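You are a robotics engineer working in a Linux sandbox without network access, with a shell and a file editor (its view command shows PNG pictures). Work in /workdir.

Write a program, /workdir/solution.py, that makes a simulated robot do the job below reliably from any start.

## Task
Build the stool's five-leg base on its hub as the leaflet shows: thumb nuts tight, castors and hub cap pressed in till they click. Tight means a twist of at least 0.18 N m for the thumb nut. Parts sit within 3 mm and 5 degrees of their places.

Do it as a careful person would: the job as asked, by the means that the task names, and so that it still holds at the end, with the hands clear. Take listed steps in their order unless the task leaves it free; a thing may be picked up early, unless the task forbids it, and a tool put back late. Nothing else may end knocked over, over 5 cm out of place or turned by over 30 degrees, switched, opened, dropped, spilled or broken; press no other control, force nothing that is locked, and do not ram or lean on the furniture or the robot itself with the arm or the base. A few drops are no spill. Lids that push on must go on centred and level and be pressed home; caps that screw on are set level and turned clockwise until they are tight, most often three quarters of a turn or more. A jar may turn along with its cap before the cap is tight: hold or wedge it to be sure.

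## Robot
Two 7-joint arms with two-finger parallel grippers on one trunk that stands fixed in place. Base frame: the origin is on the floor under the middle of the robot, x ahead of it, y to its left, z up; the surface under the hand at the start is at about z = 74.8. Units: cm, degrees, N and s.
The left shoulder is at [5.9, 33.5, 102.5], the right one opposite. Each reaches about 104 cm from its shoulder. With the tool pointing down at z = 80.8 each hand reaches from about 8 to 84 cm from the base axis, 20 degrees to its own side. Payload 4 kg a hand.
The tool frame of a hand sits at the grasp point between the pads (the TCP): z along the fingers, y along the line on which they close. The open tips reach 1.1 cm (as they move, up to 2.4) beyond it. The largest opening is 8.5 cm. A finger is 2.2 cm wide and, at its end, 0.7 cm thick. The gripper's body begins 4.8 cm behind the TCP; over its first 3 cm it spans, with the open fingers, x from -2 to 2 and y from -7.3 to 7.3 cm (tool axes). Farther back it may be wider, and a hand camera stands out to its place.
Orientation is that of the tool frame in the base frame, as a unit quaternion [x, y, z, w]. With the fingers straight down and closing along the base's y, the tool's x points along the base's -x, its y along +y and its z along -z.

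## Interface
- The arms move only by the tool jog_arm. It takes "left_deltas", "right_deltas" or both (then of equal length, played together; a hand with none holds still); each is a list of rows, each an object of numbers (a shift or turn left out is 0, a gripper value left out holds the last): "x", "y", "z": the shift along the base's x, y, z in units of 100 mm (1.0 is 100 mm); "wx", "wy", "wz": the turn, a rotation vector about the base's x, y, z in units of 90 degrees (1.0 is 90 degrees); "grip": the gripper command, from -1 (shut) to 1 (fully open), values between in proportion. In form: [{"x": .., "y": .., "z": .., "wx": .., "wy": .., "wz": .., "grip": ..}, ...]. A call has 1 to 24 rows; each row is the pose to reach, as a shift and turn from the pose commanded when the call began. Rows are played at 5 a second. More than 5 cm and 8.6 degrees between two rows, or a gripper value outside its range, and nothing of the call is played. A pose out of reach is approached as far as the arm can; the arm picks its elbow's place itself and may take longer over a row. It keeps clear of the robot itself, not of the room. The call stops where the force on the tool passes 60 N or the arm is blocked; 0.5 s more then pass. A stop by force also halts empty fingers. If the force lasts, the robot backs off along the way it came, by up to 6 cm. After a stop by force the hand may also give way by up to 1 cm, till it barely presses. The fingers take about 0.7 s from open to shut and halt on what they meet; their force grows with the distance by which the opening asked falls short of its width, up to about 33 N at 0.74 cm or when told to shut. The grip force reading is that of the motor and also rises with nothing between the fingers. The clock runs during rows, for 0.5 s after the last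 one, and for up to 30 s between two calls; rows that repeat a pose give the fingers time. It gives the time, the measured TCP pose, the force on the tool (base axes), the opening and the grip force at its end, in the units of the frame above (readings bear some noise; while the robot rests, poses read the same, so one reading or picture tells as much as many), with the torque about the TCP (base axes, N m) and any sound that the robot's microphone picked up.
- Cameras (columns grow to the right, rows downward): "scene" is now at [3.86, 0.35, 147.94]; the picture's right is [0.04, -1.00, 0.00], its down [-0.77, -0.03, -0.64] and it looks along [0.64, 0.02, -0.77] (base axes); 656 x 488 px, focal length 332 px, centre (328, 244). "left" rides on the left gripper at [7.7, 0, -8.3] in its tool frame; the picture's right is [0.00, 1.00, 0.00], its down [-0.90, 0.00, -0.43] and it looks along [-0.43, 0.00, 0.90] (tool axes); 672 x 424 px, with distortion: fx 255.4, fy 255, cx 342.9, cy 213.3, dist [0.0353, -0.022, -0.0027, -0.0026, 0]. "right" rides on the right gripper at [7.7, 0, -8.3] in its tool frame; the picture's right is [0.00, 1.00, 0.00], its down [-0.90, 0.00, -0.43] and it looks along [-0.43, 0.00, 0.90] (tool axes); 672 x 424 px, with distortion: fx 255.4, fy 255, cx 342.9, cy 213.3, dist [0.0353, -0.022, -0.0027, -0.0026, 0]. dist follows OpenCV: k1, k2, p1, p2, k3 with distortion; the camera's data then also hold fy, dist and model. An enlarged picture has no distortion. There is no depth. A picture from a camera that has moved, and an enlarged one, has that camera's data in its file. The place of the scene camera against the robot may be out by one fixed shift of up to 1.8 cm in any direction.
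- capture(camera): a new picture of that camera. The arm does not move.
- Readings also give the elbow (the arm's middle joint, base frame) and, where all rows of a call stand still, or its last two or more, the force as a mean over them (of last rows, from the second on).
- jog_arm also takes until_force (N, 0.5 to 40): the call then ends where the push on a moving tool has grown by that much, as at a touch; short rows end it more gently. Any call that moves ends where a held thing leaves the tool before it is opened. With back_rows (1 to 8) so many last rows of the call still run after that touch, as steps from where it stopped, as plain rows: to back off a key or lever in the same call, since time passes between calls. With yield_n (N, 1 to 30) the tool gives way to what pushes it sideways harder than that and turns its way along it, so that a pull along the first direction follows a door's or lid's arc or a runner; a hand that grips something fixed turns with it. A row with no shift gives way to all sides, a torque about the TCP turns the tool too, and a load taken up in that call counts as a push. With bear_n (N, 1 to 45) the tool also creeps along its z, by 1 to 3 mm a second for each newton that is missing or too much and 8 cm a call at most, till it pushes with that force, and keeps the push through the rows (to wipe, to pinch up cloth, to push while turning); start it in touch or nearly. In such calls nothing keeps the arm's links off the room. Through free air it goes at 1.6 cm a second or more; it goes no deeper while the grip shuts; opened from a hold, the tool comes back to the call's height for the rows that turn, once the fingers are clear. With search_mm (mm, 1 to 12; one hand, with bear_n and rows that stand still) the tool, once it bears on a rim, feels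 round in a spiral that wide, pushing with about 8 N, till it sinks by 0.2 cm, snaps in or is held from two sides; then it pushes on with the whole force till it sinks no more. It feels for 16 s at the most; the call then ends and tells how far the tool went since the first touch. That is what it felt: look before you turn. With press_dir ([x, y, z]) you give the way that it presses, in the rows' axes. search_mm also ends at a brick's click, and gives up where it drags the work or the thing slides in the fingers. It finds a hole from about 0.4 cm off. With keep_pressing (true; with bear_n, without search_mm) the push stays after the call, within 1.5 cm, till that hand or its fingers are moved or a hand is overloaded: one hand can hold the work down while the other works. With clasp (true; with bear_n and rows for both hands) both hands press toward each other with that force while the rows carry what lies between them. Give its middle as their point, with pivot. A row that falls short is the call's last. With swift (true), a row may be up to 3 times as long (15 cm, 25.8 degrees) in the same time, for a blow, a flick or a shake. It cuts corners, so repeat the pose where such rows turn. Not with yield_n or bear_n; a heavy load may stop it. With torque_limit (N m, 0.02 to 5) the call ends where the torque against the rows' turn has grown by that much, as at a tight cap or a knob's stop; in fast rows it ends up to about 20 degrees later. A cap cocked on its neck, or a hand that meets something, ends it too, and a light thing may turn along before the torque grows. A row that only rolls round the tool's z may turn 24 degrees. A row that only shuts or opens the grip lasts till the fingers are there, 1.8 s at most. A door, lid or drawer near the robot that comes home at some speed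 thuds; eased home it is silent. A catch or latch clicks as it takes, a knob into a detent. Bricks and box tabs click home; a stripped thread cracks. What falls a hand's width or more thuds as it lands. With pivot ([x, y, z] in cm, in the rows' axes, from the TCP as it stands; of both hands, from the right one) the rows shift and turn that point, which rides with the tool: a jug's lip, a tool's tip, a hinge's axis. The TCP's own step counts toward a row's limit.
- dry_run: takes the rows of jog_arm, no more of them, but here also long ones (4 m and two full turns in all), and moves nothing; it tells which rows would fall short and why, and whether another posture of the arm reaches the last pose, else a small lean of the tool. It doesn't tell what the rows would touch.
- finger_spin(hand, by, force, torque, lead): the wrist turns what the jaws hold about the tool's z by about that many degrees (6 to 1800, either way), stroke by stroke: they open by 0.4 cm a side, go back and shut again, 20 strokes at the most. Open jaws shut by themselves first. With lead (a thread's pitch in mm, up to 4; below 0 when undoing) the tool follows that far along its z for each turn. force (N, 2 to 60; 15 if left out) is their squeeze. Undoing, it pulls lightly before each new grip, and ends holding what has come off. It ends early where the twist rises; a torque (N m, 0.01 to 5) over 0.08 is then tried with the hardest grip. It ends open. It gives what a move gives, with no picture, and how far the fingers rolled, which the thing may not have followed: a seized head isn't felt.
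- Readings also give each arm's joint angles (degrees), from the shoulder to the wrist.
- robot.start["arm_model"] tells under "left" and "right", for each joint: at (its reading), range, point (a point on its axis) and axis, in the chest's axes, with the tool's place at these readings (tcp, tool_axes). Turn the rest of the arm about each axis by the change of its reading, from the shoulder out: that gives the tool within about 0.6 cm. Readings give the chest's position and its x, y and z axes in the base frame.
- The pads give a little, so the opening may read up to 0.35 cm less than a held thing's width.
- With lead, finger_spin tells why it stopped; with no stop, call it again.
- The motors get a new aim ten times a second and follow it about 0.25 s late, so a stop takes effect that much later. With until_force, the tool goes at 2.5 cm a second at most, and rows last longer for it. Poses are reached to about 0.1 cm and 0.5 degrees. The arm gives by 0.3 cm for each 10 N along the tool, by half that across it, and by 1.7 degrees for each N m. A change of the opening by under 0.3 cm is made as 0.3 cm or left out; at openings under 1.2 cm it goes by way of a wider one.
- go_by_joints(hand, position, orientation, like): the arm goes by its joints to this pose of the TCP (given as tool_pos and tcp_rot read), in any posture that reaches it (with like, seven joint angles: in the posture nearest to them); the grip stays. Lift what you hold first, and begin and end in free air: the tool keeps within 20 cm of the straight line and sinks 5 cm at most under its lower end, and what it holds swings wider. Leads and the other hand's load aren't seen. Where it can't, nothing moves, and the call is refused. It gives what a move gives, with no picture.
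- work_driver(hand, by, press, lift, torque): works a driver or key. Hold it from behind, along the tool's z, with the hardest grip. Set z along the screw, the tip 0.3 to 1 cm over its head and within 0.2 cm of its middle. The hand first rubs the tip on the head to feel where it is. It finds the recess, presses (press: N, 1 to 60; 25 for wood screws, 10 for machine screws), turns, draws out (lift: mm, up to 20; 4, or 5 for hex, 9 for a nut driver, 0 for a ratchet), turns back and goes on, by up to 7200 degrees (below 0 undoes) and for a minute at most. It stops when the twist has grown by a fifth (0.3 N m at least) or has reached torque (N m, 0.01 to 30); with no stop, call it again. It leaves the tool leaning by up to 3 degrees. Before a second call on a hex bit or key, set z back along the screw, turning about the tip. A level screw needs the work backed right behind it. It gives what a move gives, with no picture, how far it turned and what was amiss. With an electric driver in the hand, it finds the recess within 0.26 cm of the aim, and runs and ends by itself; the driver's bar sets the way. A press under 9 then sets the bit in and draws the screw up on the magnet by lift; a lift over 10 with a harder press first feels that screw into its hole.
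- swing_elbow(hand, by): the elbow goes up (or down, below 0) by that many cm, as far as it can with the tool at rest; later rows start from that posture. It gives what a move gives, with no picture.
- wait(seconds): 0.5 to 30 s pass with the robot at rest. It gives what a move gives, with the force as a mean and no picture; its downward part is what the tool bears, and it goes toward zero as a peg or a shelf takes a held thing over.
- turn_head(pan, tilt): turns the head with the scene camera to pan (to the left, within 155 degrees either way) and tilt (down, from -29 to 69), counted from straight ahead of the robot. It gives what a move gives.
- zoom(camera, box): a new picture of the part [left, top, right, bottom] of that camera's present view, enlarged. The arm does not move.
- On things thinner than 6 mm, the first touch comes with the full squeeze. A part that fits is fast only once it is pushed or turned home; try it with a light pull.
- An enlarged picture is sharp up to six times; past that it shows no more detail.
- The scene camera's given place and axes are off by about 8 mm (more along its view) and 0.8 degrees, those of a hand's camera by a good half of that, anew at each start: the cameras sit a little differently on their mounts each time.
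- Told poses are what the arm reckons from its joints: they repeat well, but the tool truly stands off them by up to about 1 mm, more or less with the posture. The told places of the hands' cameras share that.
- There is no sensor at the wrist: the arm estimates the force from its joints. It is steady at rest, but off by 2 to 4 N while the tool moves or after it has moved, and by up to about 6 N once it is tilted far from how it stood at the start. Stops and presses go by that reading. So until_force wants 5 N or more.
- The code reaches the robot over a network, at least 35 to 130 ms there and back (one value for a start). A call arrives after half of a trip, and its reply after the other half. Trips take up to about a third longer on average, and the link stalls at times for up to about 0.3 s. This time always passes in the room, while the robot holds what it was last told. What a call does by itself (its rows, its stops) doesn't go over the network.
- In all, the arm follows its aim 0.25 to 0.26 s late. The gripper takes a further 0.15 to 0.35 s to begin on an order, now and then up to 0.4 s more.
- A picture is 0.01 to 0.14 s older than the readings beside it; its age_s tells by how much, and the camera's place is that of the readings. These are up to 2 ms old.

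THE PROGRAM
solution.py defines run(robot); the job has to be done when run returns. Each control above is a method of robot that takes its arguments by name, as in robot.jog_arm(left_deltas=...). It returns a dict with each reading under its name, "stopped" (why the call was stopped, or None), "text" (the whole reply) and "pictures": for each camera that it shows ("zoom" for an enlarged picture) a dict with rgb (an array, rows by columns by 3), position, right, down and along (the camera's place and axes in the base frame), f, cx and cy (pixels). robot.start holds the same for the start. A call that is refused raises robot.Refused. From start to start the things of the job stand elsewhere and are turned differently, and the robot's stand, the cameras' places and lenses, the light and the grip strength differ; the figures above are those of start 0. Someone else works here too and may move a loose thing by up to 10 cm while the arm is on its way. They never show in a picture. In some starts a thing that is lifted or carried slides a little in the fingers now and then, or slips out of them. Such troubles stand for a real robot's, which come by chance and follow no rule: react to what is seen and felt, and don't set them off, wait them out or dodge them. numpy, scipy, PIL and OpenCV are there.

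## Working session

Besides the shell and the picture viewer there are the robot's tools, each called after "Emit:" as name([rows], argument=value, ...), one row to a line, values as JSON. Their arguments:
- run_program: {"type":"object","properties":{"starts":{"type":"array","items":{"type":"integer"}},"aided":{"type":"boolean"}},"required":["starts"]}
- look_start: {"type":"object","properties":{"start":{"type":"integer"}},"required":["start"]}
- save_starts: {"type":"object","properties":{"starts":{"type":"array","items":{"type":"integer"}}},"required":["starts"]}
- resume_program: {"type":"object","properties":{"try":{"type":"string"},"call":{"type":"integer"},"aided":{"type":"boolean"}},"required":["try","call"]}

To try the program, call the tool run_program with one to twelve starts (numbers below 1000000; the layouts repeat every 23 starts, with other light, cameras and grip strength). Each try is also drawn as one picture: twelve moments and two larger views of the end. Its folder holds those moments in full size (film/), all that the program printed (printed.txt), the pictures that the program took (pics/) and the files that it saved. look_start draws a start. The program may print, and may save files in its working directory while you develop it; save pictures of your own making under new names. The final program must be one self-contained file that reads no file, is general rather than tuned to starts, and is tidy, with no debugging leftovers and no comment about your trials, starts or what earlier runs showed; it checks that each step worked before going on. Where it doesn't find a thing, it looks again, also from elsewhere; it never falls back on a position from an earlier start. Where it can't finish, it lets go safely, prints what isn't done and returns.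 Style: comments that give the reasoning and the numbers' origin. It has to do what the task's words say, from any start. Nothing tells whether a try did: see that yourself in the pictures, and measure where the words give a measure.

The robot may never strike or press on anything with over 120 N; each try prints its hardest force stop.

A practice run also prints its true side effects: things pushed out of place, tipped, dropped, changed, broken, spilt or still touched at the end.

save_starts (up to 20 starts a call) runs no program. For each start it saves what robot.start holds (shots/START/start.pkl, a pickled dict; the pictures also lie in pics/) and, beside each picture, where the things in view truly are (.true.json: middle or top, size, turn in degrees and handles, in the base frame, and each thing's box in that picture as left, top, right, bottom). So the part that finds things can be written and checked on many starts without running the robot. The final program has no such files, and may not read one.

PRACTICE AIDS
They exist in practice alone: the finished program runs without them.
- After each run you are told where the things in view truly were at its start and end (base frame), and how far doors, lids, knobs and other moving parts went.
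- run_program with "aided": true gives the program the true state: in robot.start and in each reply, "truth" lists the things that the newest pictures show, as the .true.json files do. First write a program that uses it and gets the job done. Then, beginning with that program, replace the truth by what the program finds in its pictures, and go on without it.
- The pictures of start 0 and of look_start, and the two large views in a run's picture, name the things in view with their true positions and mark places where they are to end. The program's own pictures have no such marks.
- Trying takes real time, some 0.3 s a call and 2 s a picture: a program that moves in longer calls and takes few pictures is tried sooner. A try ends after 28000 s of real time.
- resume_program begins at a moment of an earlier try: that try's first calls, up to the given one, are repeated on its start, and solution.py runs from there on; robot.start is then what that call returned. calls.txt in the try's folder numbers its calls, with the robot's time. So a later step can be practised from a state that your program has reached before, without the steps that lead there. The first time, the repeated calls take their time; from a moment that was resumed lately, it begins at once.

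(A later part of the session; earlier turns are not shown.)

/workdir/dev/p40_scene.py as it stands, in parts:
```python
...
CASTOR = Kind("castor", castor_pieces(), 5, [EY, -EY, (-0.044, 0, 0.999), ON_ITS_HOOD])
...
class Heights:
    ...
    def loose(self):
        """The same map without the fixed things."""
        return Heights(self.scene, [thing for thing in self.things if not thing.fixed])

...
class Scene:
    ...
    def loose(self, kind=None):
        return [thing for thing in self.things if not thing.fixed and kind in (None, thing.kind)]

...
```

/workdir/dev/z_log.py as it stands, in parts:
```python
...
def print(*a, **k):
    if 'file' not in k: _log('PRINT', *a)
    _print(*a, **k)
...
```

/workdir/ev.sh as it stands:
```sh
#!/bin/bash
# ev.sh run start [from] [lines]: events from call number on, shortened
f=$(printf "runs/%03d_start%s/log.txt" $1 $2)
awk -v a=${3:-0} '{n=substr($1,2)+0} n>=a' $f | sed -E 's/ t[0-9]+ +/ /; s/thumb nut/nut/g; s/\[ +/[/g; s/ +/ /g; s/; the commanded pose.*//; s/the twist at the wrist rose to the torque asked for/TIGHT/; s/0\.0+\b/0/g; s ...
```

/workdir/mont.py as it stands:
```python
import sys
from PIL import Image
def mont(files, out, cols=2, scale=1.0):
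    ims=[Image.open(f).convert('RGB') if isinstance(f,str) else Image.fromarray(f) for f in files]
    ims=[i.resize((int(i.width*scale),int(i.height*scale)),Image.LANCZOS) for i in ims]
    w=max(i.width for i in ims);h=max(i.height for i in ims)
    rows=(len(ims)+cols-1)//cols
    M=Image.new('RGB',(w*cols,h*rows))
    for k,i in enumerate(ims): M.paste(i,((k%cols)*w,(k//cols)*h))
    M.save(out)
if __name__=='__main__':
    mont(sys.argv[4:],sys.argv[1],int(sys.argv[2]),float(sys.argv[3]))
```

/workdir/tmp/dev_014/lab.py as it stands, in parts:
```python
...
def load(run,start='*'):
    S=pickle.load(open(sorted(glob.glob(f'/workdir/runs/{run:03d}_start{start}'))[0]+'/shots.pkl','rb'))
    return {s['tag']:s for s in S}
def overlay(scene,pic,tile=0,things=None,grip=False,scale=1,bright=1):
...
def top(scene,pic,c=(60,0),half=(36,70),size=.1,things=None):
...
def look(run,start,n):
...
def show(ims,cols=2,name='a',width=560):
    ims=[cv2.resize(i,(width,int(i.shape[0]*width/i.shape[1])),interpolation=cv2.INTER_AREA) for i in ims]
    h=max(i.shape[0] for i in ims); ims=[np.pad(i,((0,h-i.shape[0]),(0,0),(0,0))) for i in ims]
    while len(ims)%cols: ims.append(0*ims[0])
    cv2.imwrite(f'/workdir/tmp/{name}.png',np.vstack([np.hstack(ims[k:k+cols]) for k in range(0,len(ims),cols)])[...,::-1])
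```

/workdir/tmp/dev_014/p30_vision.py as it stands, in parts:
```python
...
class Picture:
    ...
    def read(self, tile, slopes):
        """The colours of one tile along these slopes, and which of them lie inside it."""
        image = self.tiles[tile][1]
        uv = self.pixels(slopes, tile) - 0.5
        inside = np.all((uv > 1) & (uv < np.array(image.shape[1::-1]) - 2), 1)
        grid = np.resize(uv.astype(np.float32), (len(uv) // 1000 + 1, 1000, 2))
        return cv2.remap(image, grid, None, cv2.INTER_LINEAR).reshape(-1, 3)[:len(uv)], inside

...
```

```bash
cd /workdir; ./ev.sh 18 19 0 600 170 | grep -v "^#[0-9]* *\(between\|spin\|sits True\)" | awk '/clamp ring.*-> hub/{exit} 1' | cut -c1-150
```

```text
#14 table 20 ['kit[58.7 -18.1 76.1]/0 e0.14', 'hub[57.6 15.2 78.3]/0 e0.20', 'leaflet[92.4 19.2 87.7]/0 e0.29']
#36 calibrated left [-0.03 0.33 -0.62 -0.33 -0.14 -0.15] [0 0 0.] [54.95 14.64 77.7 0 0 -0.02]
#60 calibrated right [0.54 0.1 -0.38 0.21 -0.34 0.19] [0.06 0.16 0.08] [54.95 14.64 77.7 0 0 -0.02]
#60 table 20 ['hub[56.5 14.6 77.9]/0 e0.20', 'kit[56.5 -18.2 75.7]/0 e0.39', 'leaflet[90.5 17.9 87.3]/0 e0.49']
#64 inspect right nut[66.1 -1.7 75.3]/0 e0.45 -> free[39. -4. 74.] c0.8 w2.6+2.0 lean 15/15
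#70 TRANSFER right nut[66.1 -1.7 75.3]/0 e0.72 -> free[39. -4. 74.] c-0.7 w2.6+2.0 lean 15/15
#81 in hand [0.04 -0.04 0.03 -0.1 -0.09 -0.22] goal [0 0 0.] 
#84 lower True [0.02 -0.03 -0.02 0.29 -0.15 0.41] F [0.3, 1.4, -0.5]
#88 refresh 1s new castor[52.1 -4.3 75.6]/47 e0.64; gone castor[51.3 -4.3 76.6]
#88 inspect right nut[62.8 -13.5 76.1]/0 e0.83 -> free[61. -19. 75.] c0.4 w2.6+2.0 lean 0/0
#94 TRANSFER right nut[62.8 -13.5 76.1]/0 e0.75 -> free[61. -19. 75.] c-0.4 w2.6+1.3 lean 0/0
#106 in hand [0.02 -0.04 -0.05 -0.01 -0.16 0 ] goal [0 0 0.] 
#109 lower True [-0.04 0.01 -0.01 0.03 0.1 0 ] F [-0.3, 1.5, 5.1]
#113 inspect right castor[52.1 -4.3 75.6]/47 e0.64 -> kit[56. -8. 80.] c3.4 w4.4+0.8 lean 17/30
#118 study castor[52.1 -4.3 75.6]/47 e0.45
#122 inspect right castor[51.8 -4.6 75.9]/41 e0.63 -> kit[64. -8. 80.] c2.0 w4.4+2.0 lean 13/45
#128 TRANSFER right castor[51.7 -4.5 75.8]/44 e0.62 -> kit[64. -8. 80.] c2.3 w4.4+0.8 lean 12/45
#142 in hand [0.01 -0.07 -0.16 -0.49 0 -1.08] goal [0.06 -0.07 0 ] 
#147 lower False [-0.02 -0.06 1.61 -0.06 -0.69 -0.12] F [-1.8, 3.7, 3.6]
#150 in hand [0.06 -0.03 -0.05 -0.15 0 0.61] goal [0.04 -0.09 0 ] 
#155 lower False [0.02 -0.07 1.68 0.1 -0.33 -0.14] F [-4.3, 4.1, 5.2]
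#158 in hand [-0.01 0.05 -0.03 0.54 0 0.64] goal [0.06 -0.08 0 ] 
#162 stopped stopped in row 1 (right hand): it sank and bears again, or is held from two sides
#163 lower False [-0.03 0.14 1.72 -1.64 -0.62 -0.28] F [0.2, 2.6, 1.4]
#164 PRINT the castor doesn't go in; it goes back to be taken anew
#168 in hand [-0.04 0.03 -0.26 0.22 0 0.13] goal [0 0 0.] 
#171 lower True [-0.08 -0.03 0.19 -0.01 -0.11 -0.1 ] F [-1.3, 0.4, 0.7]
#175 TRANSFER right castor[51.7 -4.5 75.8]/44 e0.61 -> kit[56. -8. 80.] c2.5 w4.4+0.8 lean 11/45
#187 in hand [0.05 -0.06 -0.08 -0.71 0 0.17] goal [0.08 -0.09 0 ] 
#191 stopped stopped in row 1 (right hand): it sank and bears again, or is held from two sides
#192 lower False [-0.06 0.16 1.72 -1.25 -0.99 -0.46] F [-0.7, 1.1, 0.2]
#195 in hand [0.02 -0.04 0.02 -0.32 0 -0.12] goal [0.06 -0.09 0 ] 
#199 stopped stopped in row 1 (right hand): it sank and bears again, or is held from two sides
#200 lower False [-0.03 0.12 1.71 -1.16 -0.79 -0.9 ] F [0.5, 1.0, 0.2]
#203 in hand [0.01 0.01 0.01 0 0 0.01] goal [0.07 -0.1 0 ] 
#207 stopped stopped in row 1 (right hand): it sank and bears again, or is held from two sides
#208 lower False [0.21 -0.01 1.63 0.43 0.55 0.4 ] F [-0.7, 1.6, -0.5]
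#209 PRINT the castor doesn't go in; it goes back to be taken anew
#213 in hand [-0.23 0.11 0.13 1.63 0 1.73] goal [0 0 0.] 
#216 lower True [-0.03 0.04 0.02 0.09 -0.15 0.2 ] F [-1.0, 0.2, 3.6]
#220 TRANSFER right castor[51.8 -4.4 75.8]/44 e0.58 -> kit[56. -8. 80.] c1.9 w4.4+0.8 lean 17/30
#232 in hand [0.05 -0.08 0.05 -0.72 -0.01 0.11] goal [0.06 -0.05 0 ] 
#236 stopped stopped in row 1 (right hand): it sank and bears again, or is held from two sides
#237 lower False [0.15 -0.05 1.53 0.99 1.01 -0.04] F [-0.2, -0.6, 0.6]
#240 in hand [-0.01 0.01 0.01 0.15 0 0 ] goal [0.07 -0.06 0 ] 
#244 stopped stopped in row 1 (right hand): it sank and bears again, or is held from two sides
#245 lower False [0.04 0.17 1.53 -2.22 -0.29 -1.09] F [0.3, 0.5, 0.6]
#248 in hand [0.03 -0.01 0.02 -0.03 0 -0.04] goal [0.06 -0.07 0 ] 
#253 lower False [0.4 0.05 1.43 -0.96 2.98 -0.73] F [-0.9, -6.8, 3.6]
#255 PRINT the castor doesn't go in; it goes back to be taken anew
#259 in hand [0.05 0.01 0.02 -0.1 0 0.29] goal [0 0 0.] 
#262 lower True [-0.05 0.01 0.08 0.1 -0.04 -0.05] F [1.0, 1.3, 2.7]
#266 inspect right castor[51.8 -4.4 75.8]/44 e0.55 -> kit[65. -11. 80.] c1.9 w4.4+0.8 lean 17/30
#270 study castor[51.8 -4.4 75.8]/44 e0.55
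#274 inspect right castor[51.8 -4.4 75.9]/42 e0.63 -> kit[56. -8. 80.] c2.1 w4.4+2.0 lean 12/45
#280 TRANSFER right castor[51.8 -4.4 75.8]/43 e0.63 -> kit[56. -8. 80.] c2.4 w4.4+0.8 lean 11/45
#281 short row 10, 11 (row 10: joint 7 at its end (1 is at the shoulder); short by 0.2 cm and 68.0 degrees; another posture of the arm reaches the las
#282 TRANSFER right castor[51.8 -4.4 75.8]/43 e0.63 -> kit[58. -11. 80.] c2.4 w4.4+0.8 lean 11/45
#294 in hand [-0.03 -0.05 -0.07 -0.08 0.1 -0.58] goal [-0.16 0.02 -0.03] 
#299 lower False [0.55 0.1 1.51 -1.68 1.36 -2.64] F [0.5, -6.6, 4.5]
#303 in hand [-0.02 0 -0.02 0.12 0 0.39] goal [-0.16 0 -0.02] 
#307 stopped stopped in row 1 (right hand): it sank and bears again, or is held from two sides
#308 lower False [0.43 0.22 1.59 -1.83 -0.07 -1.1 ] F [0.6, 0.5, 0.7]
#311 in hand [0 0 0.01 0.06 0.06 0 ] goal [-0.13 0 -0.02] 
#315 stopped stopped in row 1 (right hand): it sank and bears again, or is held from two sides
#316 lower False [0.48 0.2 1.55 -2.2 0.98 -1.62] F [-0.7, 0.3, 0.5]
#317 PRINT the castor doesn't go in; it goes back to be taken anew
#320 in hand [0 -0.03 -0.05 -0.06 -0.37 -0.32] goal [0 0 0.] 
#323 lower True [0 -0.05 0.11 -0.12 0.04 0.11] F [0.1, 0.7, 2.9]
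#327 refresh 1s new castor[51.4 -4.2 76.6]/86 e0.76; gone castor[51.8 -4.4 75.8]
#327 inspect right castor[44.7 20.3 77.5]/90 e0.42 -> kit[62. -9. 80.] c5.4 w4.3+2.0 lean 30/64
#328 short row 10, 11, 12 (row 10: joint 7 at its end (1 is at the shoulder); short by 1.1 cm and 56.0 degrees; another posture of the arm reaches the
#329 inspect right castor[44.7 20.3 77.5]/90 e0.42 -> kit[40 -9. 80.] c5.4 w4.3+2.0 lean 30/64
#334 TRANSFER right castor[44.8 20.3 77.5]/90 e0.86 -> kit[40 -9. 80.] c3.9 w4.3+2.0 lean 30/64
#335 short row 10, 11 (row 10: joint 7 at its end (1 is at the shoulder); short by 0.3 cm and 21.0 degrees; another posture of the arm reaches the las
#336 TRANSFER right castor[44.8 20.3 77.5]/90 e0.86 -> kit[55. -10 80.] c4.1 w4.3+2.0 lean 30/64
#337 short row 10, 11 (row 10: joint 7 at its end (1 is at the shoulder); short by 1.2 cm and 63.0 degrees; another posture of the arm reaches the las
#338 TRANSFER right castor[44.8 20.3 77.5]/90 e0.86 -> kit[70 -9. 80.] c4.6 w4.3+2.0 lean 30/64
#339 short row 10, 11 (row 10: joint 7 at its end (1 is at the shoulder); short by 1.0 cm and 51.0 degrees; another posture of the arm reaches the las
#340 TRANSFER right castor[44.8 20.3 77.5]/90 e0.86 -> kit[43. -9. 80.] c5.0 w4.3+2.0 lean 30/64
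#352 in hand [-0.07 -0.07 -0.09 -0.2 0.76 -0.51] goal [-0.01 0.04 -0.01] 
#355 lower True [-0.01 0.01 -0.04 -0.13 -0.05 -0.03] F [-0.2, -0.2, 3.0]
#359 inspect right castor[64.1 9.3 77.5]/90 e0.70 -> free[71. -3. 76.] c7.3 w4.3+2.0 lean 15/15
#365 TRANSFER right castor[64. 9.3 77.5]/90 e0.84 -> free[71. -3. 76.] c5.8 w4.3+2.0 lean 15/15
#376 in hand [0.07 0.04 -0.16 0.17 0 -0.17] goal [0 0 0.] 
#379 lower True [-0.03 0.12 0.04 0.05 -0.22 0.11] F [0.6, 0.1, 0.5]
#383 inspect left castor[47.4 8.3 77.5]/90 e0.39 -> kit[50 -11. 80.] c10.7 w4.4+0.6 lean 30/61
#392 inspect left castor[47.4 8.2 77.5]/90 e0.65 -> free[73. 30 76.] c7.6 w4.3+2.0 lean 0/0
#398 TRANSFER left castor[47.5 8.3 77.5]/90 e0.79 -> free[73. 30 76.] c6.1 w4.3+2.0 lean 0/0
#410 in hand [0.02 -0.08 -0.06 0.07 0.59 -0.08] goal [0 0 0.] 
#413 lower True [-0.06 0.08 -0.09 0.11 0.08 -0.09] F [-1.0, 2.2, 3.9]
#417 inspect left leg[42.4 39.4 75.3]/0 e0.48 -> hub[51. 18. 78.] c0.2 w3.0+2.0 lean 0/0
#421 TRANSFER left leg[42.5 39.3 75.3]/0 e0.92 -> hub[51. 18. 78.] c-1.3 w3.0+2.0 lean 0/0
#434 in hand [-0.1 0 -0.06 0.06 0.53 -0.39] goal [0.01 -0.04 -0.01] 
#438 lower True [0.04 -0.04 0.08 0.19 0.13 0.31] F [0.1, 1.4, 0.8]
#442 inspect left leg[62.3 42.2 75.3]/0 e0.47 -> hub[57. 20 78.] c0.2 w3.0+2.0 lean 0/0
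#447 TRANSFER left leg[62.3 42.2 75.3]/0 e0.94 -> hub[57. 20 78.] c-1.3 w3.0+2.0 lean 0/0
#449 short row 10, 11 (row 10: joint 7 at its end (1 is at the shoulder); short by 0.7 cm and 57.0 degrees; another posture of the arm reaches the las
#450 TRANSFER left leg[62.3 42.2 75.3]/0 e0.94 -> hub[51. 12. 78.] c-1.2 w3.0+2.0 lean 0/0
#462 in hand [-0.07 -0.05 -0.08 -0.09 0.19 -0.66] goal [0.03 0.01 0 ] 
#466 lower True [0 0.03 0.07 -0.16 0.15 0.06] F [0.2, 0.4, 0.2]
#470 inspect left leg[73.2 43.9 75.3]/0 e0.47 -> hub[57. 20 78.] c0.8 w2.7+2.0 lean 0/0
#475 TRANSFER left leg[73.1 43.9 75.3]/0 e0.91 -> hub[57. 20 78.] c-0.7 w2.7+2.0 lean 0/0
#487 in hand [-0.08 0.05 -0.1 0.28 0.2 0.47] goal [-0.03 -0.02 -0.01] 
#491 lower True [-0.02 0 0.07 0.13 0.19 -0.27] F [0.6, 1.2, 0.9]
#495 inspect left leg[54.8 47.5 75.3]/0 e0.67 -> hub[60 15. 78.] c1.0 w3.0+1.3 lean 0/0
#500 TRANSFER left leg[54.8 47.5 75.3]/0 e0.93 -> hub[60 15. 78.] c-0.5 w3.0+1.3 lean 0/0
#511 in hand [0.06 -0.06 0.02 -0.27 0.01 -0.18] goal [0 0.02 0.01] 
#515 lower True [0.1 0.01 0.01 0.07 -0.24 -0.04] F [-1.0, 1.3, 4.8]
#519 inspect left leg[49.6 49.8 75.3]/0 e0.72 -> hub[57. 10 78.] c0.4 w3.0+2.0 lean 0/0
#524 TRANSFER left leg[49.6 49.7 75.3]/0 e0.92 -> hub[57. 10 78.] c-1.1 w3.0+2.0 lean 0/0
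#534 in hand [0.01 0.01 -0.01 -0.01 0.13 -0.5 ] goal [0.04 0 0 ] 
#538 lower True [0.06 0.08 0.05 0.18 0.01 -0.24] F [0.5, 0.2, 1.1]
```

```bash
cd /workdir; cat > tmp/a.py <<'E'
exec(open('/workdir/dev/lab.py').read())
ims=[]
sc,pic,d=look(18,19,14); ims.append(top(sc,pic,c=(60,5),half=(36,55),things=[]))
sc,pic,d=look(18,19,1031); ims.append(top(sc,pic,c=(60,5),half=(36,55),things=[]))
for n in (981,986):
    sc,pic,d=look(18,19,n); ims.append(overlay(sc,pic,0,things=sc.loose(CASTOR)))
show(ims,2,width=700)
E
python tmp/a.py
```

```text
(no output)
```

View /workdir/tmp/a.png

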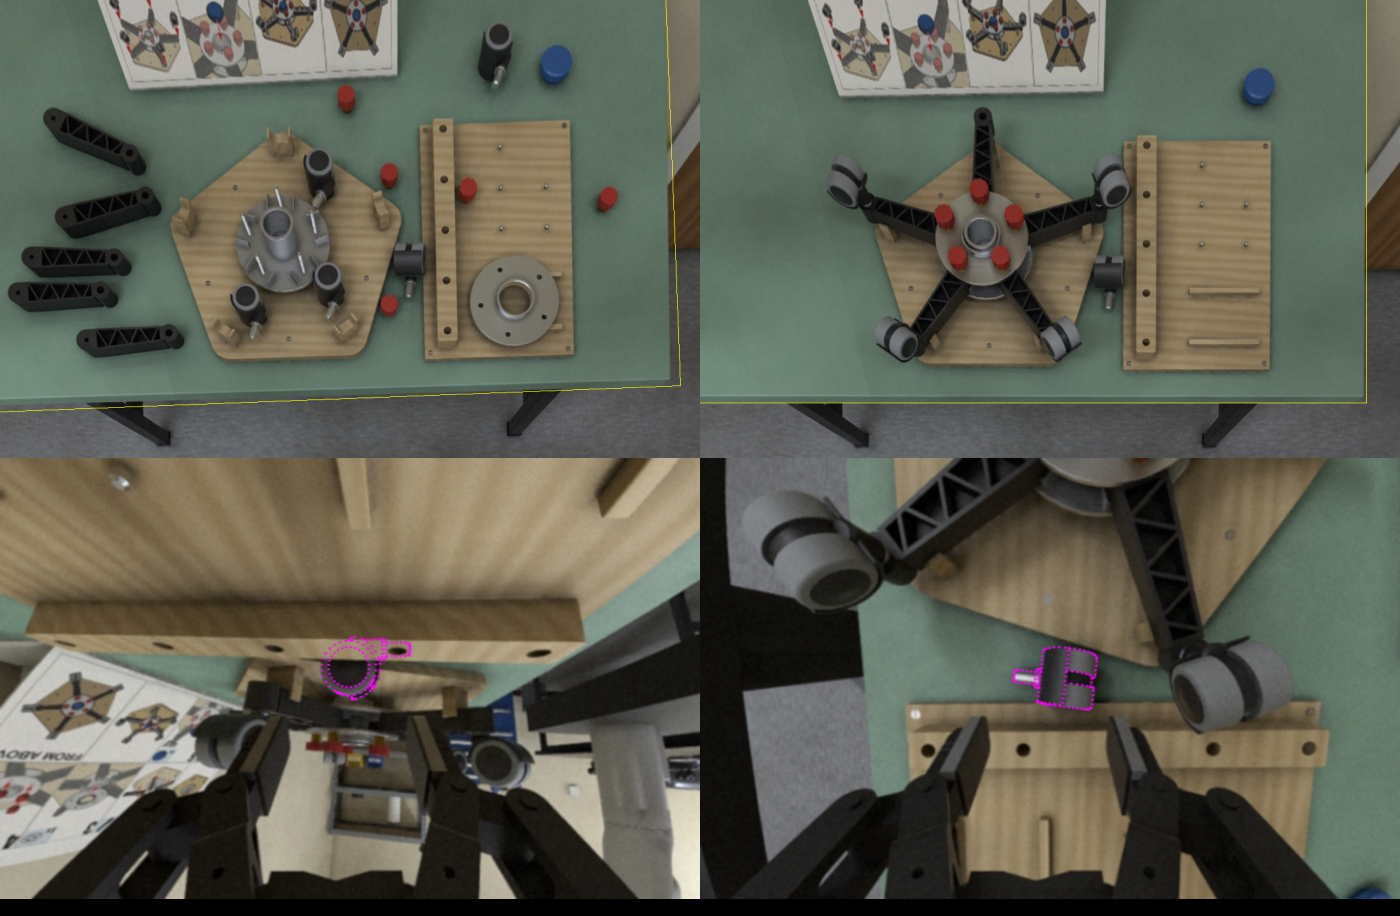

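```bash
cd /workdir; ./ev.sh 18 12 0 900 170 | grep -v "^#[0-9]* *\(between True\|spin\|sits True\|lower True\|short\|heard snap\|stopped stopped in row 1\)" | awk '!(/in hand/ && prev ~ /TRANSFER/ && 0) {print} {prev=$0}' | grep -v "in hand" | grep -v "inspect" | cut -c1-140 | head -120
```

```text
#13 table 20 ['kit[52. -38.5 76.1]/0 e0.35', 'hub[52. -5.7 78.3]/0 e0.27', 'leaflet[84.9 -1.8 87.7]/0 e0.33']
#35 calibrated left [0.55 0.12 -0.1 -0.31 -0.35 -0.13] [0 0 0.] [50.06 -5.43 77.71 0 0 0.05]
#60 calibrated right [-0.51 -0.14 -0.23 -0.06 -0.11 0.55] [0.13 0.02 0.11] [50.06 -5.43 77.71 0 0 0.05]
#60 table 20 ['hub[51.6 -5.4 77.9]/0 e0.27', 'kit[51.6 -38.3 75.7]/0 e0.45', 'leaflet[84.8 -1.2 87.4]/0 e0.46']
#70 TRANSFER right nut[48.9 -25.9 75.3]/0 e0.78 -> free[56. -39. 75.] c-1.1 w2.6+2.0 lean 0/0
#101 refresh 1s new castor[53.7 -31.1 77.9]/47 e0.32; gone castor[55.9 -32.2 78.4]
#101 TRANSFER right nut[60.3 -22.7 75.4]/89 e0.75 -> free[71. -21. 74.] c3.7 w2.6+1.3 lean 30/60
#127 refresh 0s new castor[55.1 -33. 77.2]/44 e0.37; gone castor[53.7 -31.1 77.9]
#127 study castor[55.1 -33. 77.2]/44 e0.37
#130 refresh 0s new castor[56.9 -31.6 78.2]/3 e0.45; gone castor[55.1 -33. 77.2]
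#134 refresh 0s new castor[56.4 -32.1 78.7]/44 e0.61; gone castor[56.9 -31.6 78.2]
#134 TRANSFER right castor[56.4 -32.1 78.7]/44 e0.61 -> kit[66. -32. 80.] c0.1 w4.4+2.0 lean 3/45
#154 refresh 1s new castor[66.6 -30.3 78.1]/10 e0.82; gone castor[65.9 -31.5 78.8]
#154 TRANSFER right castor[66.6 -30.3 78.1]/10 e0.82 -> kit[66. -32. 80.] c-0.8 w4.4+2.0 lean 20/30
#169 lower False [-0.02 0.01 -0.44 -0.12 0.03 0.18] F [0.6, -0.1, -0.8]
#175 lower False [-0.04 -0.01 -0.29 0.1 0.07 0.11] F [-0.1, 0.2, 0]
#181 lower False [0.02 0.01 -0.28 0.11 -0.38 0.11] F [0.7, 0.6, 0]
#182 PRINT the castor doesn't go in; it goes back to be taken anew
#197 refresh 0s new nut[65.7 -19.2 74.7]/0 e0.87; gone nut[65.7 -19.4 75.3]
#197 TRANSFER right castor[66.7 -30.3 78.3]/11 e0.84 -> kit[66. -32. 80.] c-2.7 w4.4+2.0 lean 4/15
#211 lower False [0.01 0.05 -0.34 -0.03 0.4 0.01] F [1.1, -0.2, 0.3]
#217 lower False [0.03 -0.03 -0.29 -0.32 0.03 -0.27] F [0.3, 0.3, 0]
#223 lower False [0 0.01 -0.3 0.26 -0.02 -0.09] F [0.4, -0.4, -0.3]
#224 PRINT the castor doesn't go in; it goes back to be taken anew
#234 TRANSFER right castor[66.7 -30.3 78.3]/11 e0.86 -> kit[66. -32. 80.] c-2.6 w4.4+2.0 lean 11/0
#249 lower False [0.01 0 -0.18 0.06 0.21 -0.06] F [-1.0, 0.1, 0]
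#255 lower False [0.02 -0.01 -0.33 -0.35 -0.12 -0.09] F [-0.7, -0.2, 0]
#261 lower False [0.03 -0.01 -0.3 -0.14 -0.23 -0.06] F [-0.1, 0.3, 0.8]
#262 PRINT the castor doesn't go in; it goes back to be taken anew
#280 TRANSFER right castor[66.7 -30.3 78.3]/12 e0.71 -> kit[65. -30 80.] c-0.7 w4.8+2.0 lean 12/0
#297 lower False [0.19 0.37 2.27 0.01 0.18 0.12] F [0.2, 0.9, 3.7]
#305 lower False [0.15 0.31 2.29 0.12 0.1 0.3 ] F [-1.2, 0, 5.1]
#313 lower False [0.15 0.43 2.28 0.06 0.25 0.21] F [1.0, 1.1, 3.9]
#314 PRINT the castor doesn't go in; it goes back to be taken anew
#330 refresh 1s new castor[66.6 -30.5 78.8]/47 e0.63; gone castor[66.8 -29.9 78.4]
#330 TRANSFER right castor[66.6 -30.5 78.8]/47 e0.63 -> kit[59. -28. 80.] c0.6 w4.4+2.0 lean 32/15
#339 PRINT a part slipped out of the fingers
#340 look everywhere; missing []
#349 refresh 2s new castor[57.6 -22.9 77.1]/131 e0.33; gone castor[66.6 -30.5 78.8]
#349 table 20 ['hub[51.6 -5.4 77.9]/0 e0.27', 'kit[51.7 -38.3 75.7]/0 e0.45', 'leaflet[84.8 -1.2 87.4]/0 e0.46']
#355 TRANSFER right castor[68.8 -11.3 76.4]/68 e0.78 -> kit[57. -29. 80.] c1.0 w4.8+2.0 lean 23/45
#383 refresh 1s new castor[58.4 -23.6 77.5]/168 e0.72; gone castor[57.6 -22.9 77.1]
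#383 TRANSFER right castor[49.8 -17.8 77.5]/90 e0.89 -> kit[50 -30 80.] c4.0 w4.4+2.0 lean 30/61
#409 TRANSFER right castor[41.9 -10.4 77.5]/90 e0.83 -> kit[43. -31. 80.] c4.7 w4.3+2.0 lean 30/64
#429 refresh 6s gone castor[42.7 -30.8 78.8]
#429 look everywhere; missing ['castor']
#437 refresh 2s new castor[42.6 -30.9 78.8]/3 e0.43
#437 table 20 ['hub[51.6 -5.4 77.9]/0 e0.27', 'kit[51.7 -38.3 75.7]/0 e0.45', 'leaflet[84.8 -1.2 87.4]/0 e0.46']
#443 TRANSFER left castor[58.7 -5.5 77.5]/90 e0.84 -> kit[68. -29. 80.] c5.3 w4.6+2.0 lean 30/60
#450 TRANSFER left castor[58.8 -5.3 77.7]/90 e0.67 -> kit[68. -29. 80.] c5.8 w4.6+2.0 lean 30/60
#467 lower False [-0.24 -0.27 1.7 -0.69 -0.13 -0.73] F [1.1, 0.9, -0.5]
#475 lower False [-0.23 -0.38 1.41 -0.99 -0.15 -1.31] F [-0.5, 0.4, 1.1]
#492 TRANSFER left leg[55.8 25. 75.3]/0 e0.90 -> hub[52. 0 78.] c-1.2 w3.0+2.0 lean 0/0
#495 TRANSFER left leg[55.8 25. 75.3]/0 e0.90 -> hub[46. -2. 78.] c-1.2 w3.0+2.0 lean 0/0
#520 TRANSFER left leg[48.1 30.1 75.3]/0 e0.92 -> hub[52. 0 78.] c-1.2 w3.0+2.0 lean 0/0
#545 TRANSFER left leg[41.7 27. 75.3]/0 e0.88 -> hub[46. -8. 78.] c-1.1 w3.0+2.0 lean 0/0
#569 TRANSFER left leg[34.7 38.5 75.3]/0 e0.89 -> hub[55. -5. 78.] c-0.3 w3.0+2.0 lean 0/0
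#597 TRANSFER right castor[57.4 -29.5 78.8]/3 e0.81 -> kit[57. -29. 80.] c-2.9 w4.4+2.0 lean 3/0
#615 TRANSFER right castor[57.4 -29.5 78.8]/3 e0.74 -> kit[57. -29. 80.] c-2.9 w4.4+2.0 lean 3/0
#633 TRANSFER right castor[57.4 -29.5 78.8]/3 e0.74 -> kit[57. -29. 80.] c-2.9 w4.4+2.0 lean 3/0
#652 TRANSFER right castor[57.4 -29.5 78.8]/3 e0.76 -> kit[57. -29. 80.] c-2.9 w4.4+2.0 lean 3/0
#671 TRANSFER right castor[57.4 -29.5 78.8]/3 e0.74 -> kit[57. -29. 80.] c-2.9 w4.4+2.0 lean 3/0
#690 TRANSFER right castor[57.4 -29.4 78.8]/3 e0.75 -> kit[57. -29. 80.] c-2.9 w4.4+2.0 lean 3/0
#708 TRANSFER right castor[57.4 -29.5 78.8]/3 e0.74 -> kit[57. -29. 80.] c-2.9 w4.4+2.0 lean 3/0
#726 TRANSFER right castor[57.4 -29.5 78.8]/3 e0.79 -> kit[57. -29. 80.] c-2.9 w4.4+2.0 lean 3/0
#745 TRANSFER right castor[57.4 -29.5 78.8]/3 e0.78 -> kit[57. -29. 80.] c-2.9 w4.4+2.0 lean 3/0
#764 TRANSFER right castor[57.4 -29.5 78.8]/3 e0.75 -> kit[57. -29. 80.] c-2.9 w4.4+2.0 lean 3/0
#783 TRANSFER right castor[57.4 -29.4 78.8]/3 e0.75 -> kit[57. -29. 80.] c-2.9 w4.4+2.0 lean 3/0
#802 TRANSFER right castor[57.4 -29.5 78.8]/3 e0.75 -> kit[57. -29. 80.] c-2.9 w4.4+2.0 lean 3/0
#821 TRANSFER right castor[57.4 -29.4 78.8]/3 e0.80 -> kit[57. -29. 80.] c-2.9 w4.4+2.0 lean 3/0
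#840 TRANSFER right castor[57.4 -29.5 78.8]/3 e0.76 -> kit[57. -29. 80.] c-2.9 w4.4+2.0 lean 3/0
#859 TRANSFER right castor[57.4 -29.5 78.8]/3 e0.74 -> kit[57. -29. 80.] c-2.9 w4.4+2.0 lean 3/0
#878 TRANSFER right castor[57.4 -29.4 78.8]/3 e0.76 -> kit[57. -29. 80.] c-2.9 w4.4+2.0 lean 3/0
#897 TRANSFER right castor[57.4 -29.5 78.8]/3 e0.76 -> kit[57. -29. 80.] c-2.9 w4.4+2.0 lean 3/0
#916 TRANSFER right castor[57.4 -29.5 78.8]/3 e0.80 -> kit[57. -29. 80.] c-2.9 w4.4+2.0 lean 3/0
#935 TRANSFER right castor[57.4 -29.5 78.8]/3 e0.75 -> kit[57. -29. 80.] c-2.9 w4.4+2.0 lean 3/0
#954 TRANSFER right castor[57.4 -29.5 78.8]/3 e0.74 -> kit[57. -29. 80.] c-2.9 w4.4+2.0 lean 3/0
#973 TRANSFER right castor[57.4 -29.5 78.8]/3 e0.75 -> kit[57. -29. 80.] c-2.9 w4.4+2.0 lean 3/0
#992 TRANSFER right castor[57.4 -29.5 78.8]/3 e0.76 -> kit[57. -29. 80.] c-2.9 w4.4+2.0 lean 3/0
#1011 TRANSFER right castor[57.4 -29.4 78.7]/4 e0.83 -> kit[57. -29. 80.] c-2.9 w4.4+2.0 lean 4/0
#1030 TRANSFER right castor[57.4 -29.4 78.8]/3 e0.77 -> kit[57. -29. 80.] c-2.9 w4.4+2.0 lean 3/0
#1049 TRANSFER right castor[57.4 -29.5 78.8]/3 e0.75 -> kit[57. -29. 80.] c-2.9 w4.4+2.0 lean 3/0
#1068 TRANSFER right castor[57.4 -29.5 78.8]/3 e0.76 -> kit[57. -29. 80.] c-2.9 w4.4+2.0 lean 3/0
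#1087 TRANSFER right castor[57.4 -29.5 78.8]/3 e0.75 -> kit[57. -29. 80.] c-2.9 w4.4+2.0 lean 3/0
#1106 TRANSFER right castor[57.4 -29.4 78.8]/3 e0.78 -> kit[57. -29. 80.] c-2.9 w4.4+2.0 lean 3/0
#1125 TRANSFER right castor[57.4 -29.4 78.7]/5 e0.83 -> kit[57. -29. 80.] c-2.9 w4.4+2.0 lean 5/0
#1144 TRANSFER right castor[57.4 -29.4 78.8]/3 e0.76 -> kit[57. -29. 80.] c-2.9 w4.4+2.0 lean 3/0
#1163 TRANSFER right castor[57.4 -29.5 78.8]/3 e0.75 -> kit[57. -29. 80.] c-2.9 w4.4+2.0 lean 3/0
#1182 TRANSFER right castor[57.4 -29.5 78.8]/3 e0.77 -> kit[57. -29. 80.] c-2.9 w4.4+2.0 lean 3/0
#1202 TRANSFER right castor[57.4 -29.5 78.8]/3 e0.79 -> kit[57. -29. 80.] c-2.9 w4.4+2.0 lean 3/0
#1221 TRANSFER right castor[57.4 -29.5 78.8]/3 e0.75 -> kit[57. -29. 80.] c-2.9 w4.4+2.0 lean 3/0
#1240 TRANSFER right castor[57.4 -29.4 78.8]/3 e0.77 -> kit[57. -29. 80.] c-2.9 w4.4+2.0 lean 3/0
#1259 TRANSFER right castor[57.4 -29.5 78.8]/3 e0.76 -> kit[57. -29. 80.] c-2.9 w4.4+2.0 lean 3/0
#1271 PRINT the castor doesn't sit in the fingers as it should; it goes back to be taken anew
#1279 lower False [-0.25 -0.16 2.44 0.68 -0.83 -0.3 ] F [-3.6, -2.3, 4.6]
#1281 lift stuck [-1.3, 0.1, 0.1]
#1285 refresh 1s new castor[55.4 -26. 76.9]/102 e0.64; new castor[59.1 -22.9 77.5]/170 e0.66; gone castor[57.4 -29.5 78.8]; gone castor[58.4
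#1290 TRANSFER right castor[55.4 -26.2 76.9]/101 e0.81 -> free[63. -43. 77.] c6.5 w4.3+2.0 lean 12/15
#1314 TRANSFER right castor[59.1 -22.9 77.5]/168 e0.77 -> free[53. -57. 76.] c10.6 w4.4+2.0 lean 18/26
#1340 TRANSFER right leg[68.7 33. 75.3]/0 e0.92 -> hub[52. -10 78.] c7.5 w2.5+1.3 lean 37/30
#1349 stopped stopped in row 8 (right hand): the held thing left the tool
#1349 PRINT a part slipped out of the fingers
#1350 look everywhere; missing []
#1359 refresh 2s new leg[67.2 25.8 75.3]/0 e0.45; gone leg[68.7 33. 75.3]
#1359 table 20 ['hub[51.6 -5.4 77.9]/0 e0.27', 'kit[51.7 -38.3 75.7]/0 e0.45', 'leaflet[84.8 -1.2 87.4]/0 e0.46']
#1365 TRANSFER left leg[67.2 25.7 75.3]/0 e0.94 -> hub[52. -10 78.] c-0 w3.0+2.0 lean 0/0
#1392 TRANSFER right clamp ring[41.4 -39.6 76.3]/0 e0.62 -> hub[50 -5. 80.] c1.9 w5.7+2.0 lean 0/0
#1400 PRINT a part slipped out of the fingers
#1401 look everywhere; missing []
#1409 refresh 1s new castor[44.6 -28.4 78.8]/3 e0.46; new clamp ring[39.8 -37.8 77.1]/7 e0.29; gone castor[42.6 -30.8 78.8]; gone clamp ring
#1409 table 20 ['hub[51.6 -5.4 77.9]/0 e0.27', 'kit[51.7 -38.3 75.7]/0 e0.45', 'leaflet[84.8 -1.2 87.4]/0 e0.46']
#1414 TRANSFER right clamp ring[39.8 -37.8 77.1]/7 e0.66 -> hub[50 -5. 80.] c-1.1 w5.7+2.0 lean 7/0
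#1437 TRANSFER right nut[65.7 -19.4 75.3]/0 e0.80 -> hub[52. -10 81.] c-1.3 w2.6+2.0 lean 0/0
#1462 TRANSFER right nut[71.2 -21.1 75.3]/0 e0.78 -> hub[55. -5. 81.] c-1.2 w2.6+2.0 lean 0/0
#1492 TRANSFER right nut[56.2 -38.8 76.1]/0 e0.80 -> hub[46. -8. 81.] c-1.2 w2.6+2.0 lean 0/0
#1519 TRANSFER right nut[36.1 -22.6 75.3]/0 e0.79 -> hub[46. -2. 81.] c-1.1 w2.6+2.0 lean 0/0
#1544 TRANSFER right nut[74.5 -41.6 75.3]/0 e0.78 -> hub[52. 0 81.] c-0.5 w2.6+2.0 lean 0/0
#1546 TRANSFER right nut[74.5 -41.6 75.3]/0 e0.78 -> hub[52. 0 81.] c-0.5 w2.6+2.0 lean 0/0
#1572 TRANSFER right castor[49.9 -29.7 78.8]/3 e0.86 -> leg[56. -24. 83.] c-1.4 w4.4+2.0 lean 3/0
#1600 TRANSFER right castor[44.6 -28.3 78.8]/3 e0.85 -> leg[34. 6. 83.] c-0.3 w4.4+2.0 lean 3/0
```

```bash
cd /workdir; ls runs/018_start12/look0[0-3]*.pkl | sed 's/.*look//;s/.pkl//' | tr '\n' ' '; cat > tmp/a.py <<'E'
exec(open('/workdir/dev/lab.py').read())
ims=[]
sc,pic,d=look(18,12,13); ims.append(top(sc,pic,c=(55,-20),half=(24,36),things=[]))
for n in (127,130,134,146,154,166,197,330):
    sc,pic,d=look(18,12,n); ims.append(overlay(sc,pic,len(pic.tiles)-1,things=sc.loose(CASTOR)))
show(ims,3,width=500)
E
python tmp/a.py
```

```text
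0013 0018 0022 0025 0028 0031 0035 0042 0046 0050 0053 0056 0060 0065 0070 0077 0083 0089 0095 0101 0108 0114 0121 0127 0130 0134 0140 0145 0154 0161 0166 0172 0178 0185 0192 0197 0203 0208 0214 0220 0227 0234 0241 0246 0252 0258 0265 0272 0280 0287 0292 0300 0308 0317 0324 0330 0336 0349 0355 0361 0367 0374 0383 0389 0396 
```

View /workdir/tmp/a.png

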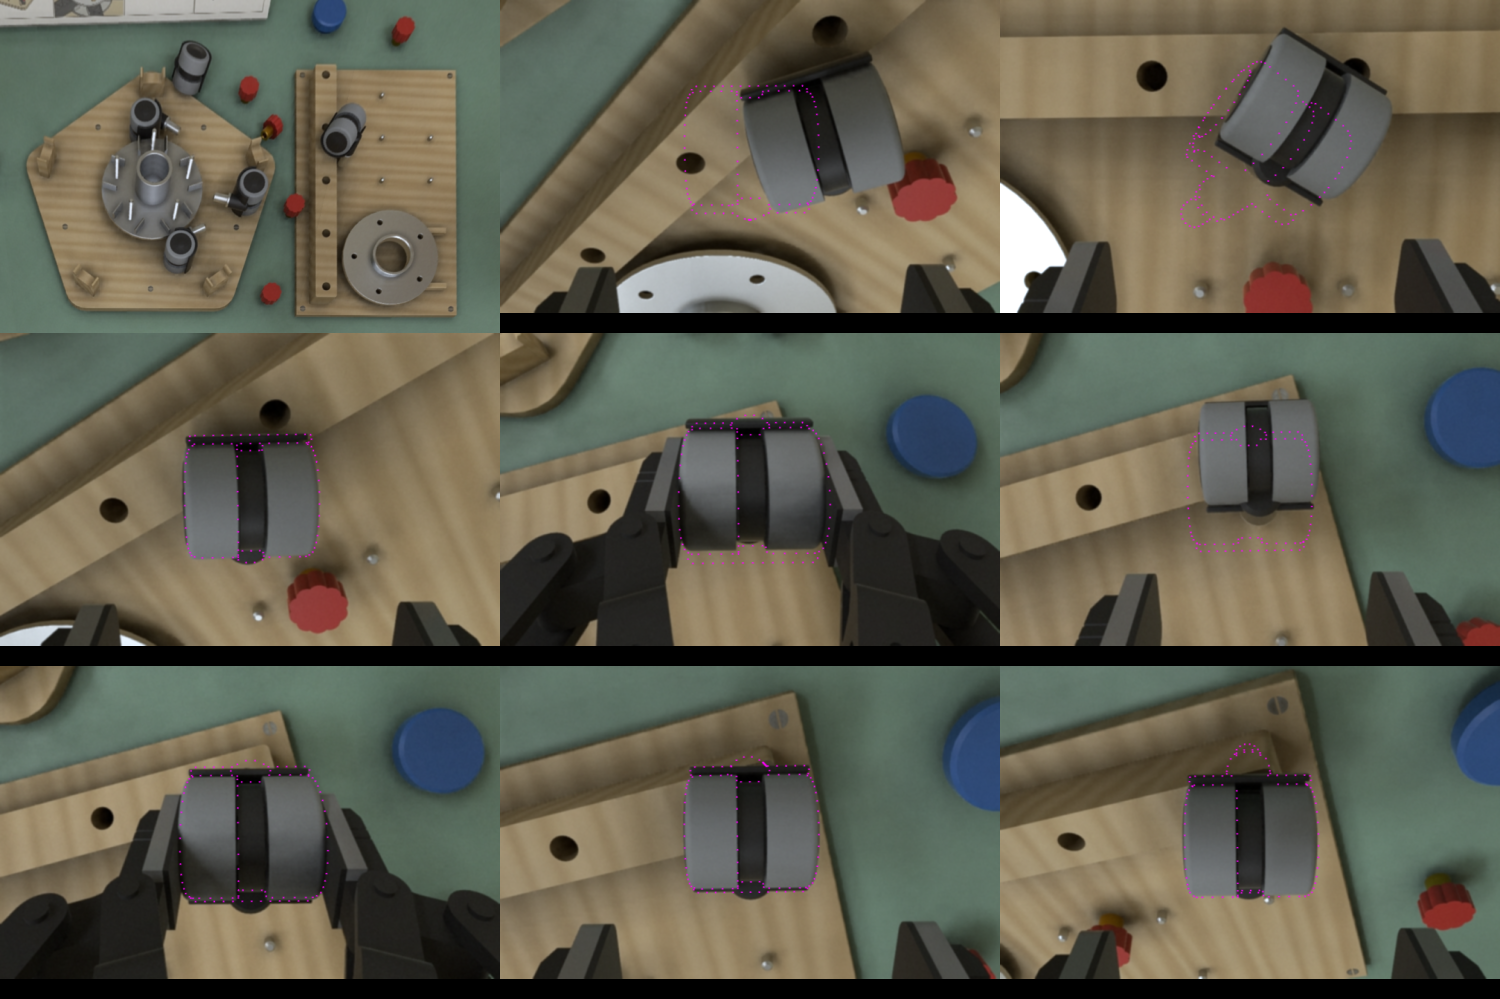

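```bash
cd /workdir; ./ev.sh 18 17 0 900 170 | grep -v "^#[0-9]* *\(between True\|spin\|sits True\|lower True\|heard snap\|stopped stopped in row 1\)" | grep -v "in hand" | grep -v "inspect" | cut -c1-130 | head -90
```

```text
#14 table 4 ['clamp ring[107.1 -8.2 80.7]/60 e0.01', 'castor[94.6 13.7 78. ]/118 e0.07', 'castor[105.4 24.8 77.3]/93 e0.07']
#14 PRINT the hub isn't to be seen
#22 table 18 ['kit[30.8 -70 76.1]/0 e0.29', 'hub[53.4 -46.6 78.3]/0 e0.22', 'leaflet[77.2 -69.7 87.7]/0 e0.32', 'castor[7.7 -64.6 
#43 calibrated left [0.19 -0.28 0.19 0.22 0.02 -0.04] [0 0 0.] [52.64 -46.35 77.68 0 0 -45.19]
#67 calibrated right [0.06 0.32 0.35 0.34 0.21 -0.35] [-0.06 -0.02 0.08] [52.64 -46.35 77.68 0 0 -45.19]
#67 table 18 ['hub[53.7 -47.4 77.9]/0 e0.22', 'kit[30.2 -70.6 75.7]/0 e0.37', 'leaflet[77.2 -71.2 87.3]/0 e0.48']
#71 look everywhere; missing ['nut']
#80 refresh 1s new nut[24.3 -84.6 75.3]/0 e0.28
#80 table 19 ['hub[53.7 -47.4 77.9]/0 e0.22', 'kit[30.4 -70.7 75.7]/0 e0.37', 'leaflet[77.2 -71.2 87.3]/0 e0.48']
#153 TRANSFER right nut[38.2 -70.7 76.1]/0 e0.68 -> free[71. -29. 74.] c4.6 w2.6+0.6 lean 30/30
#179 TRANSFER right castor[45.1 -80.4 77. ]/90 e0.86 -> kit[46. -74. 80.] c1.7 w4.8+2.0 lean 30/60
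#209 TRANSFER right castor[41.7 -45.4 77.4]/90 e0.73 -> kit[40 -69. 80.] c4.1 w4.4+2.0 lean 30/61
#235 TRANSFER right castor[34.1 -56.5 76.8]/101 e0.69 -> kit[35. -63. 80.] c4.9 w4.4+2.0 lean 42/61
#259 TRANSFER right leg[58. -25.7 75.3]/0 e0.78 -> hub[52. -41. 78.] c-1.3 w3.0+2.0 lean 0/0
#286 TRANSFER right leg[68. -18.9 75.3]/0 e0.92 -> hub[48. -46. 78.] c-1.2 w3.0+2.0 lean 0/0
#310 TRANSFER right leg[83.1 -36.8 75.3]/0 e0.92 -> hub[50 -51. 78.] c0.5 w2.7+2.0 lean 15/15
#334 TRANSFER right leg[89.6 -17.7 75.3]/0 e0.94 -> hub[56. -50 78.] c2.0 w3.0+2.0 lean 30/30
#360 TRANSFER right leg[92.5 -28.3 75.3]/0 e0.95 -> hub[57. -44. 78.] c2.9 w3.0+2.0 lean 30/30
#386 TRANSFER right clamp ring[25.1 -66.4 76.1]/5 e0.66 -> hub[53. -46. 80.] c-1.1 w5.7+2.0 lean 5/0
#411 TRANSFER right nut[60.7 -69.3 75.3]/0 e0.77 -> hub[56. -50 80.] c-1.3 w2.6+2.0 lean 0/0
#437 TRANSFER right nut[71.3 -28.8 75.3]/0 e0.78 -> hub[57. -44. 80.] c-1.3 w2.6+2.0 lean 0/0
#463 TRANSFER right nut[24.6 -84.5 75.3]/0 e0.79 -> hub[50 -51. 80.] c-1.1 w2.6+2.0 lean 0/0
#465 short row 10, 11 (row 10: joint 6, 7 at its end (1 is at the shoulder); short by 1.4 cm and 55.0 degrees; another posture of 
#466 TRANSFER right nut[24.6 -84.5 75.3]/0 e0.79 -> hub[50 -51. 80.] c-1.1 w2.6+2.0 lean 0/0
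#493 TRANSFER right nut[27.8 -48.7 75.3]/0 e0.78 -> hub[48. -46. 80.] c-0.2 w2.6+2.0 lean 0/0
#514 PRINT there is no way to go on with the nut
#515 look everywhere; missing ['nut']
#525 table 19 ['hub[53.7 -47.4 77.9]/0 e0.22', 'kit[30.4 -70.7 75.7]/0 e0.37', 'leaflet[77.2 -71.2 87.3]/0 e0.48']
#590 PRINT there is no way to go on with the nut
#591 look everywhere; missing ['nut']
#600 table 19 ['hub[53.7 -47.4 77.9]/0 e0.22', 'kit[30.4 -70.7 75.7]/0 e0.37', 'leaflet[77.2 -71.2 87.3]/0 e0.48']
#631 refresh 0s new nut[25.5 -94.5 75.3]/0 e0.89
#636 TRANSFER right nut[25.6 -94.4 75.3]/0 e0.78 -> hub[52. -41. 80.] c-0.9 w2.6+2.0 lean 0/0
#663 TRANSFER right castor[40.5 -68.9 78.8]/3 e0.77 -> leg[44. -64. 83.] c-1.4 w4.4+2.0 lean 3/0
#689 TRANSFER right castor[35.1 -63.6 78.8]/3 e0.75 -> leg[50 -27. 83.] c-1.1 w4.4+2.0 lean 3/0
#716 TRANSFER right castor[46.1 -73.9 78.8]/3 e0.74 -> leg[33. -43. 83.] c-0.9 w4.4+2.0 lean 3/0
#742 TRANSFER right castor[52.6 -70.3 76.2]/90 e0.85 -> free[64. -25. 76.] c6.3 w4.8+2.0 lean 15/15
#771 TRANSFER right castor[63.7 -26.3 76.2]/90 e0.78 -> kit[32. -60 80.] c3.6 w4.8+2.0 lean 45/45
#798 TRANSFER right castor[32.5 -60.3 78.8]/3 e0.76 -> leg[70 -37. 83.] c-0.2 w4.4+2.0 lean 3/0
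#824 TRANSFER right castor[54.9 -64.8 76.7]/68 e0.81 -> free[54. -67. 76.] c6.8 w4.3+2.0 lean 12/30
#848 TRANSFER right castor[53.7 -68.7 76.2]/90 e0.87 -> kit[48. -76. 80.] c3.0 w4.8+2.0 lean 30/60
#877 TRANSFER right castor[48.4 -76.3 78.8]/3 e0.80 -> leg[67. -60 83.] c-0.3 w4.4+2.0 lean 3/0
#902 TRANSFER right hub cap[39.8 -88.6 75.5]/16 e0.91 -> free[59. -69. 74.] c-0.8 w4.7+2.0 lean 3/15
#926 TRANSFER right hub cap[58.7 -68.7 75. ]/0 e0.81 -> hub[53. -46. 81.] c-1.3 w4.7+2.0 lean 0/0
#948 PRINT The base is built.
#948 end real 2352 s
```

Emit:
save_starts(starts=[21,22,17,40,63,44,45])

```text
shots/21: start.pkl, pics/000_scene.true.json, pics/000_right.true.json, pics/000_left.true.json
shots/22: start.pkl, pics/000_scene.true.json, pics/000_right.true.json, pics/000_left.true.json
shots/17: start.pkl, pics/000_scene.true.json, pics/000_right.true.json, pics/000_left.true.json
shots/40: start.pkl, pics/000_scene.true.json, pics/000_right.true.json, pics/000_left.true.json
shots/63: start.pkl, pics/000_scene.true.json, pics/000_right.true.json, pics/000_left.true.json
shots/44: start.pkl, pics/000_scene.true.json, pics/000_right.true.json, pics/000_left.true.json
shots/45: start.pkl, pics/000_scene.true.json, pics/000_right.true.json, pics/000_left.true.json
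```

```bash
cd /workdir; ls shots | tr '\n' ' '; cat > tmp/a.py <<'E'
exec(open('/workdir/dev/lab.py').read())
ims=[]
for s in (21,22,17,40,44,45):
    d=pickle.load(open(f'shots/{s}/start.pkl','rb')); ims.append(d['pictures']['scene']['rgb'])
    print(s,{k:d[k] for k in d if k in('left_tool_pos','right_tool_pos','head pan, tilt','chest position')})
show(ims,3,width=520)
E
python tmp/a.py
```

```text
0 1 10 11 17 2 21 22 3 4 40 44 45 5 6 63 7 8 9 21 {'left_tool_pos': [50.83, 18.97, 101.84], 'right_tool_pos': [41.54, -19.91, 110.3], 'chest position': [-0.0, -0.01, 102.48], 'head pan, tilt': [1.3, 53.4]}
22 {'left_tool_pos': [49.81, 21.78, 101.93], 'right_tool_pos': [52.33, -14.5, 100.85], 'chest position': [0.0, -0.01, 102.48], 'head pan, tilt': [-0.4, 54.9]}
17 {'left_tool_pos': [37.35, -4.37, 103.42], 'right_tool_pos': [43.45, -50.21, 111.88], 'chest position': [-0.02, -0.0, 102.48], 'head pan, tilt': [-36.4, 49.5]}
40 {'left_tool_pos': [37.62, -0.41, 110.54], 'right_tool_pos': [48.86, -57.24, 100.89], 'chest position': [0.01, 0.02, 102.49], 'head pan, tilt': [-31.8, 39.2]}
44 {'left_tool_pos': [42.91, 16.56, 109.47], 'right_tool_pos': [41.83, -19.12, 107.55], 'chest position': [0.0, -0.01, 102.47], 'head pan, tilt': [2.7, 54.6]}
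45 {'left_tool_pos': [45.57, 29.57, 109.64], 'right_tool_pos': [43.59, -14.7, 107.12], 'chest position': [-0.02, 0.01, 102.49], 'head pan, tilt': [-0.5, 61.4]}
```

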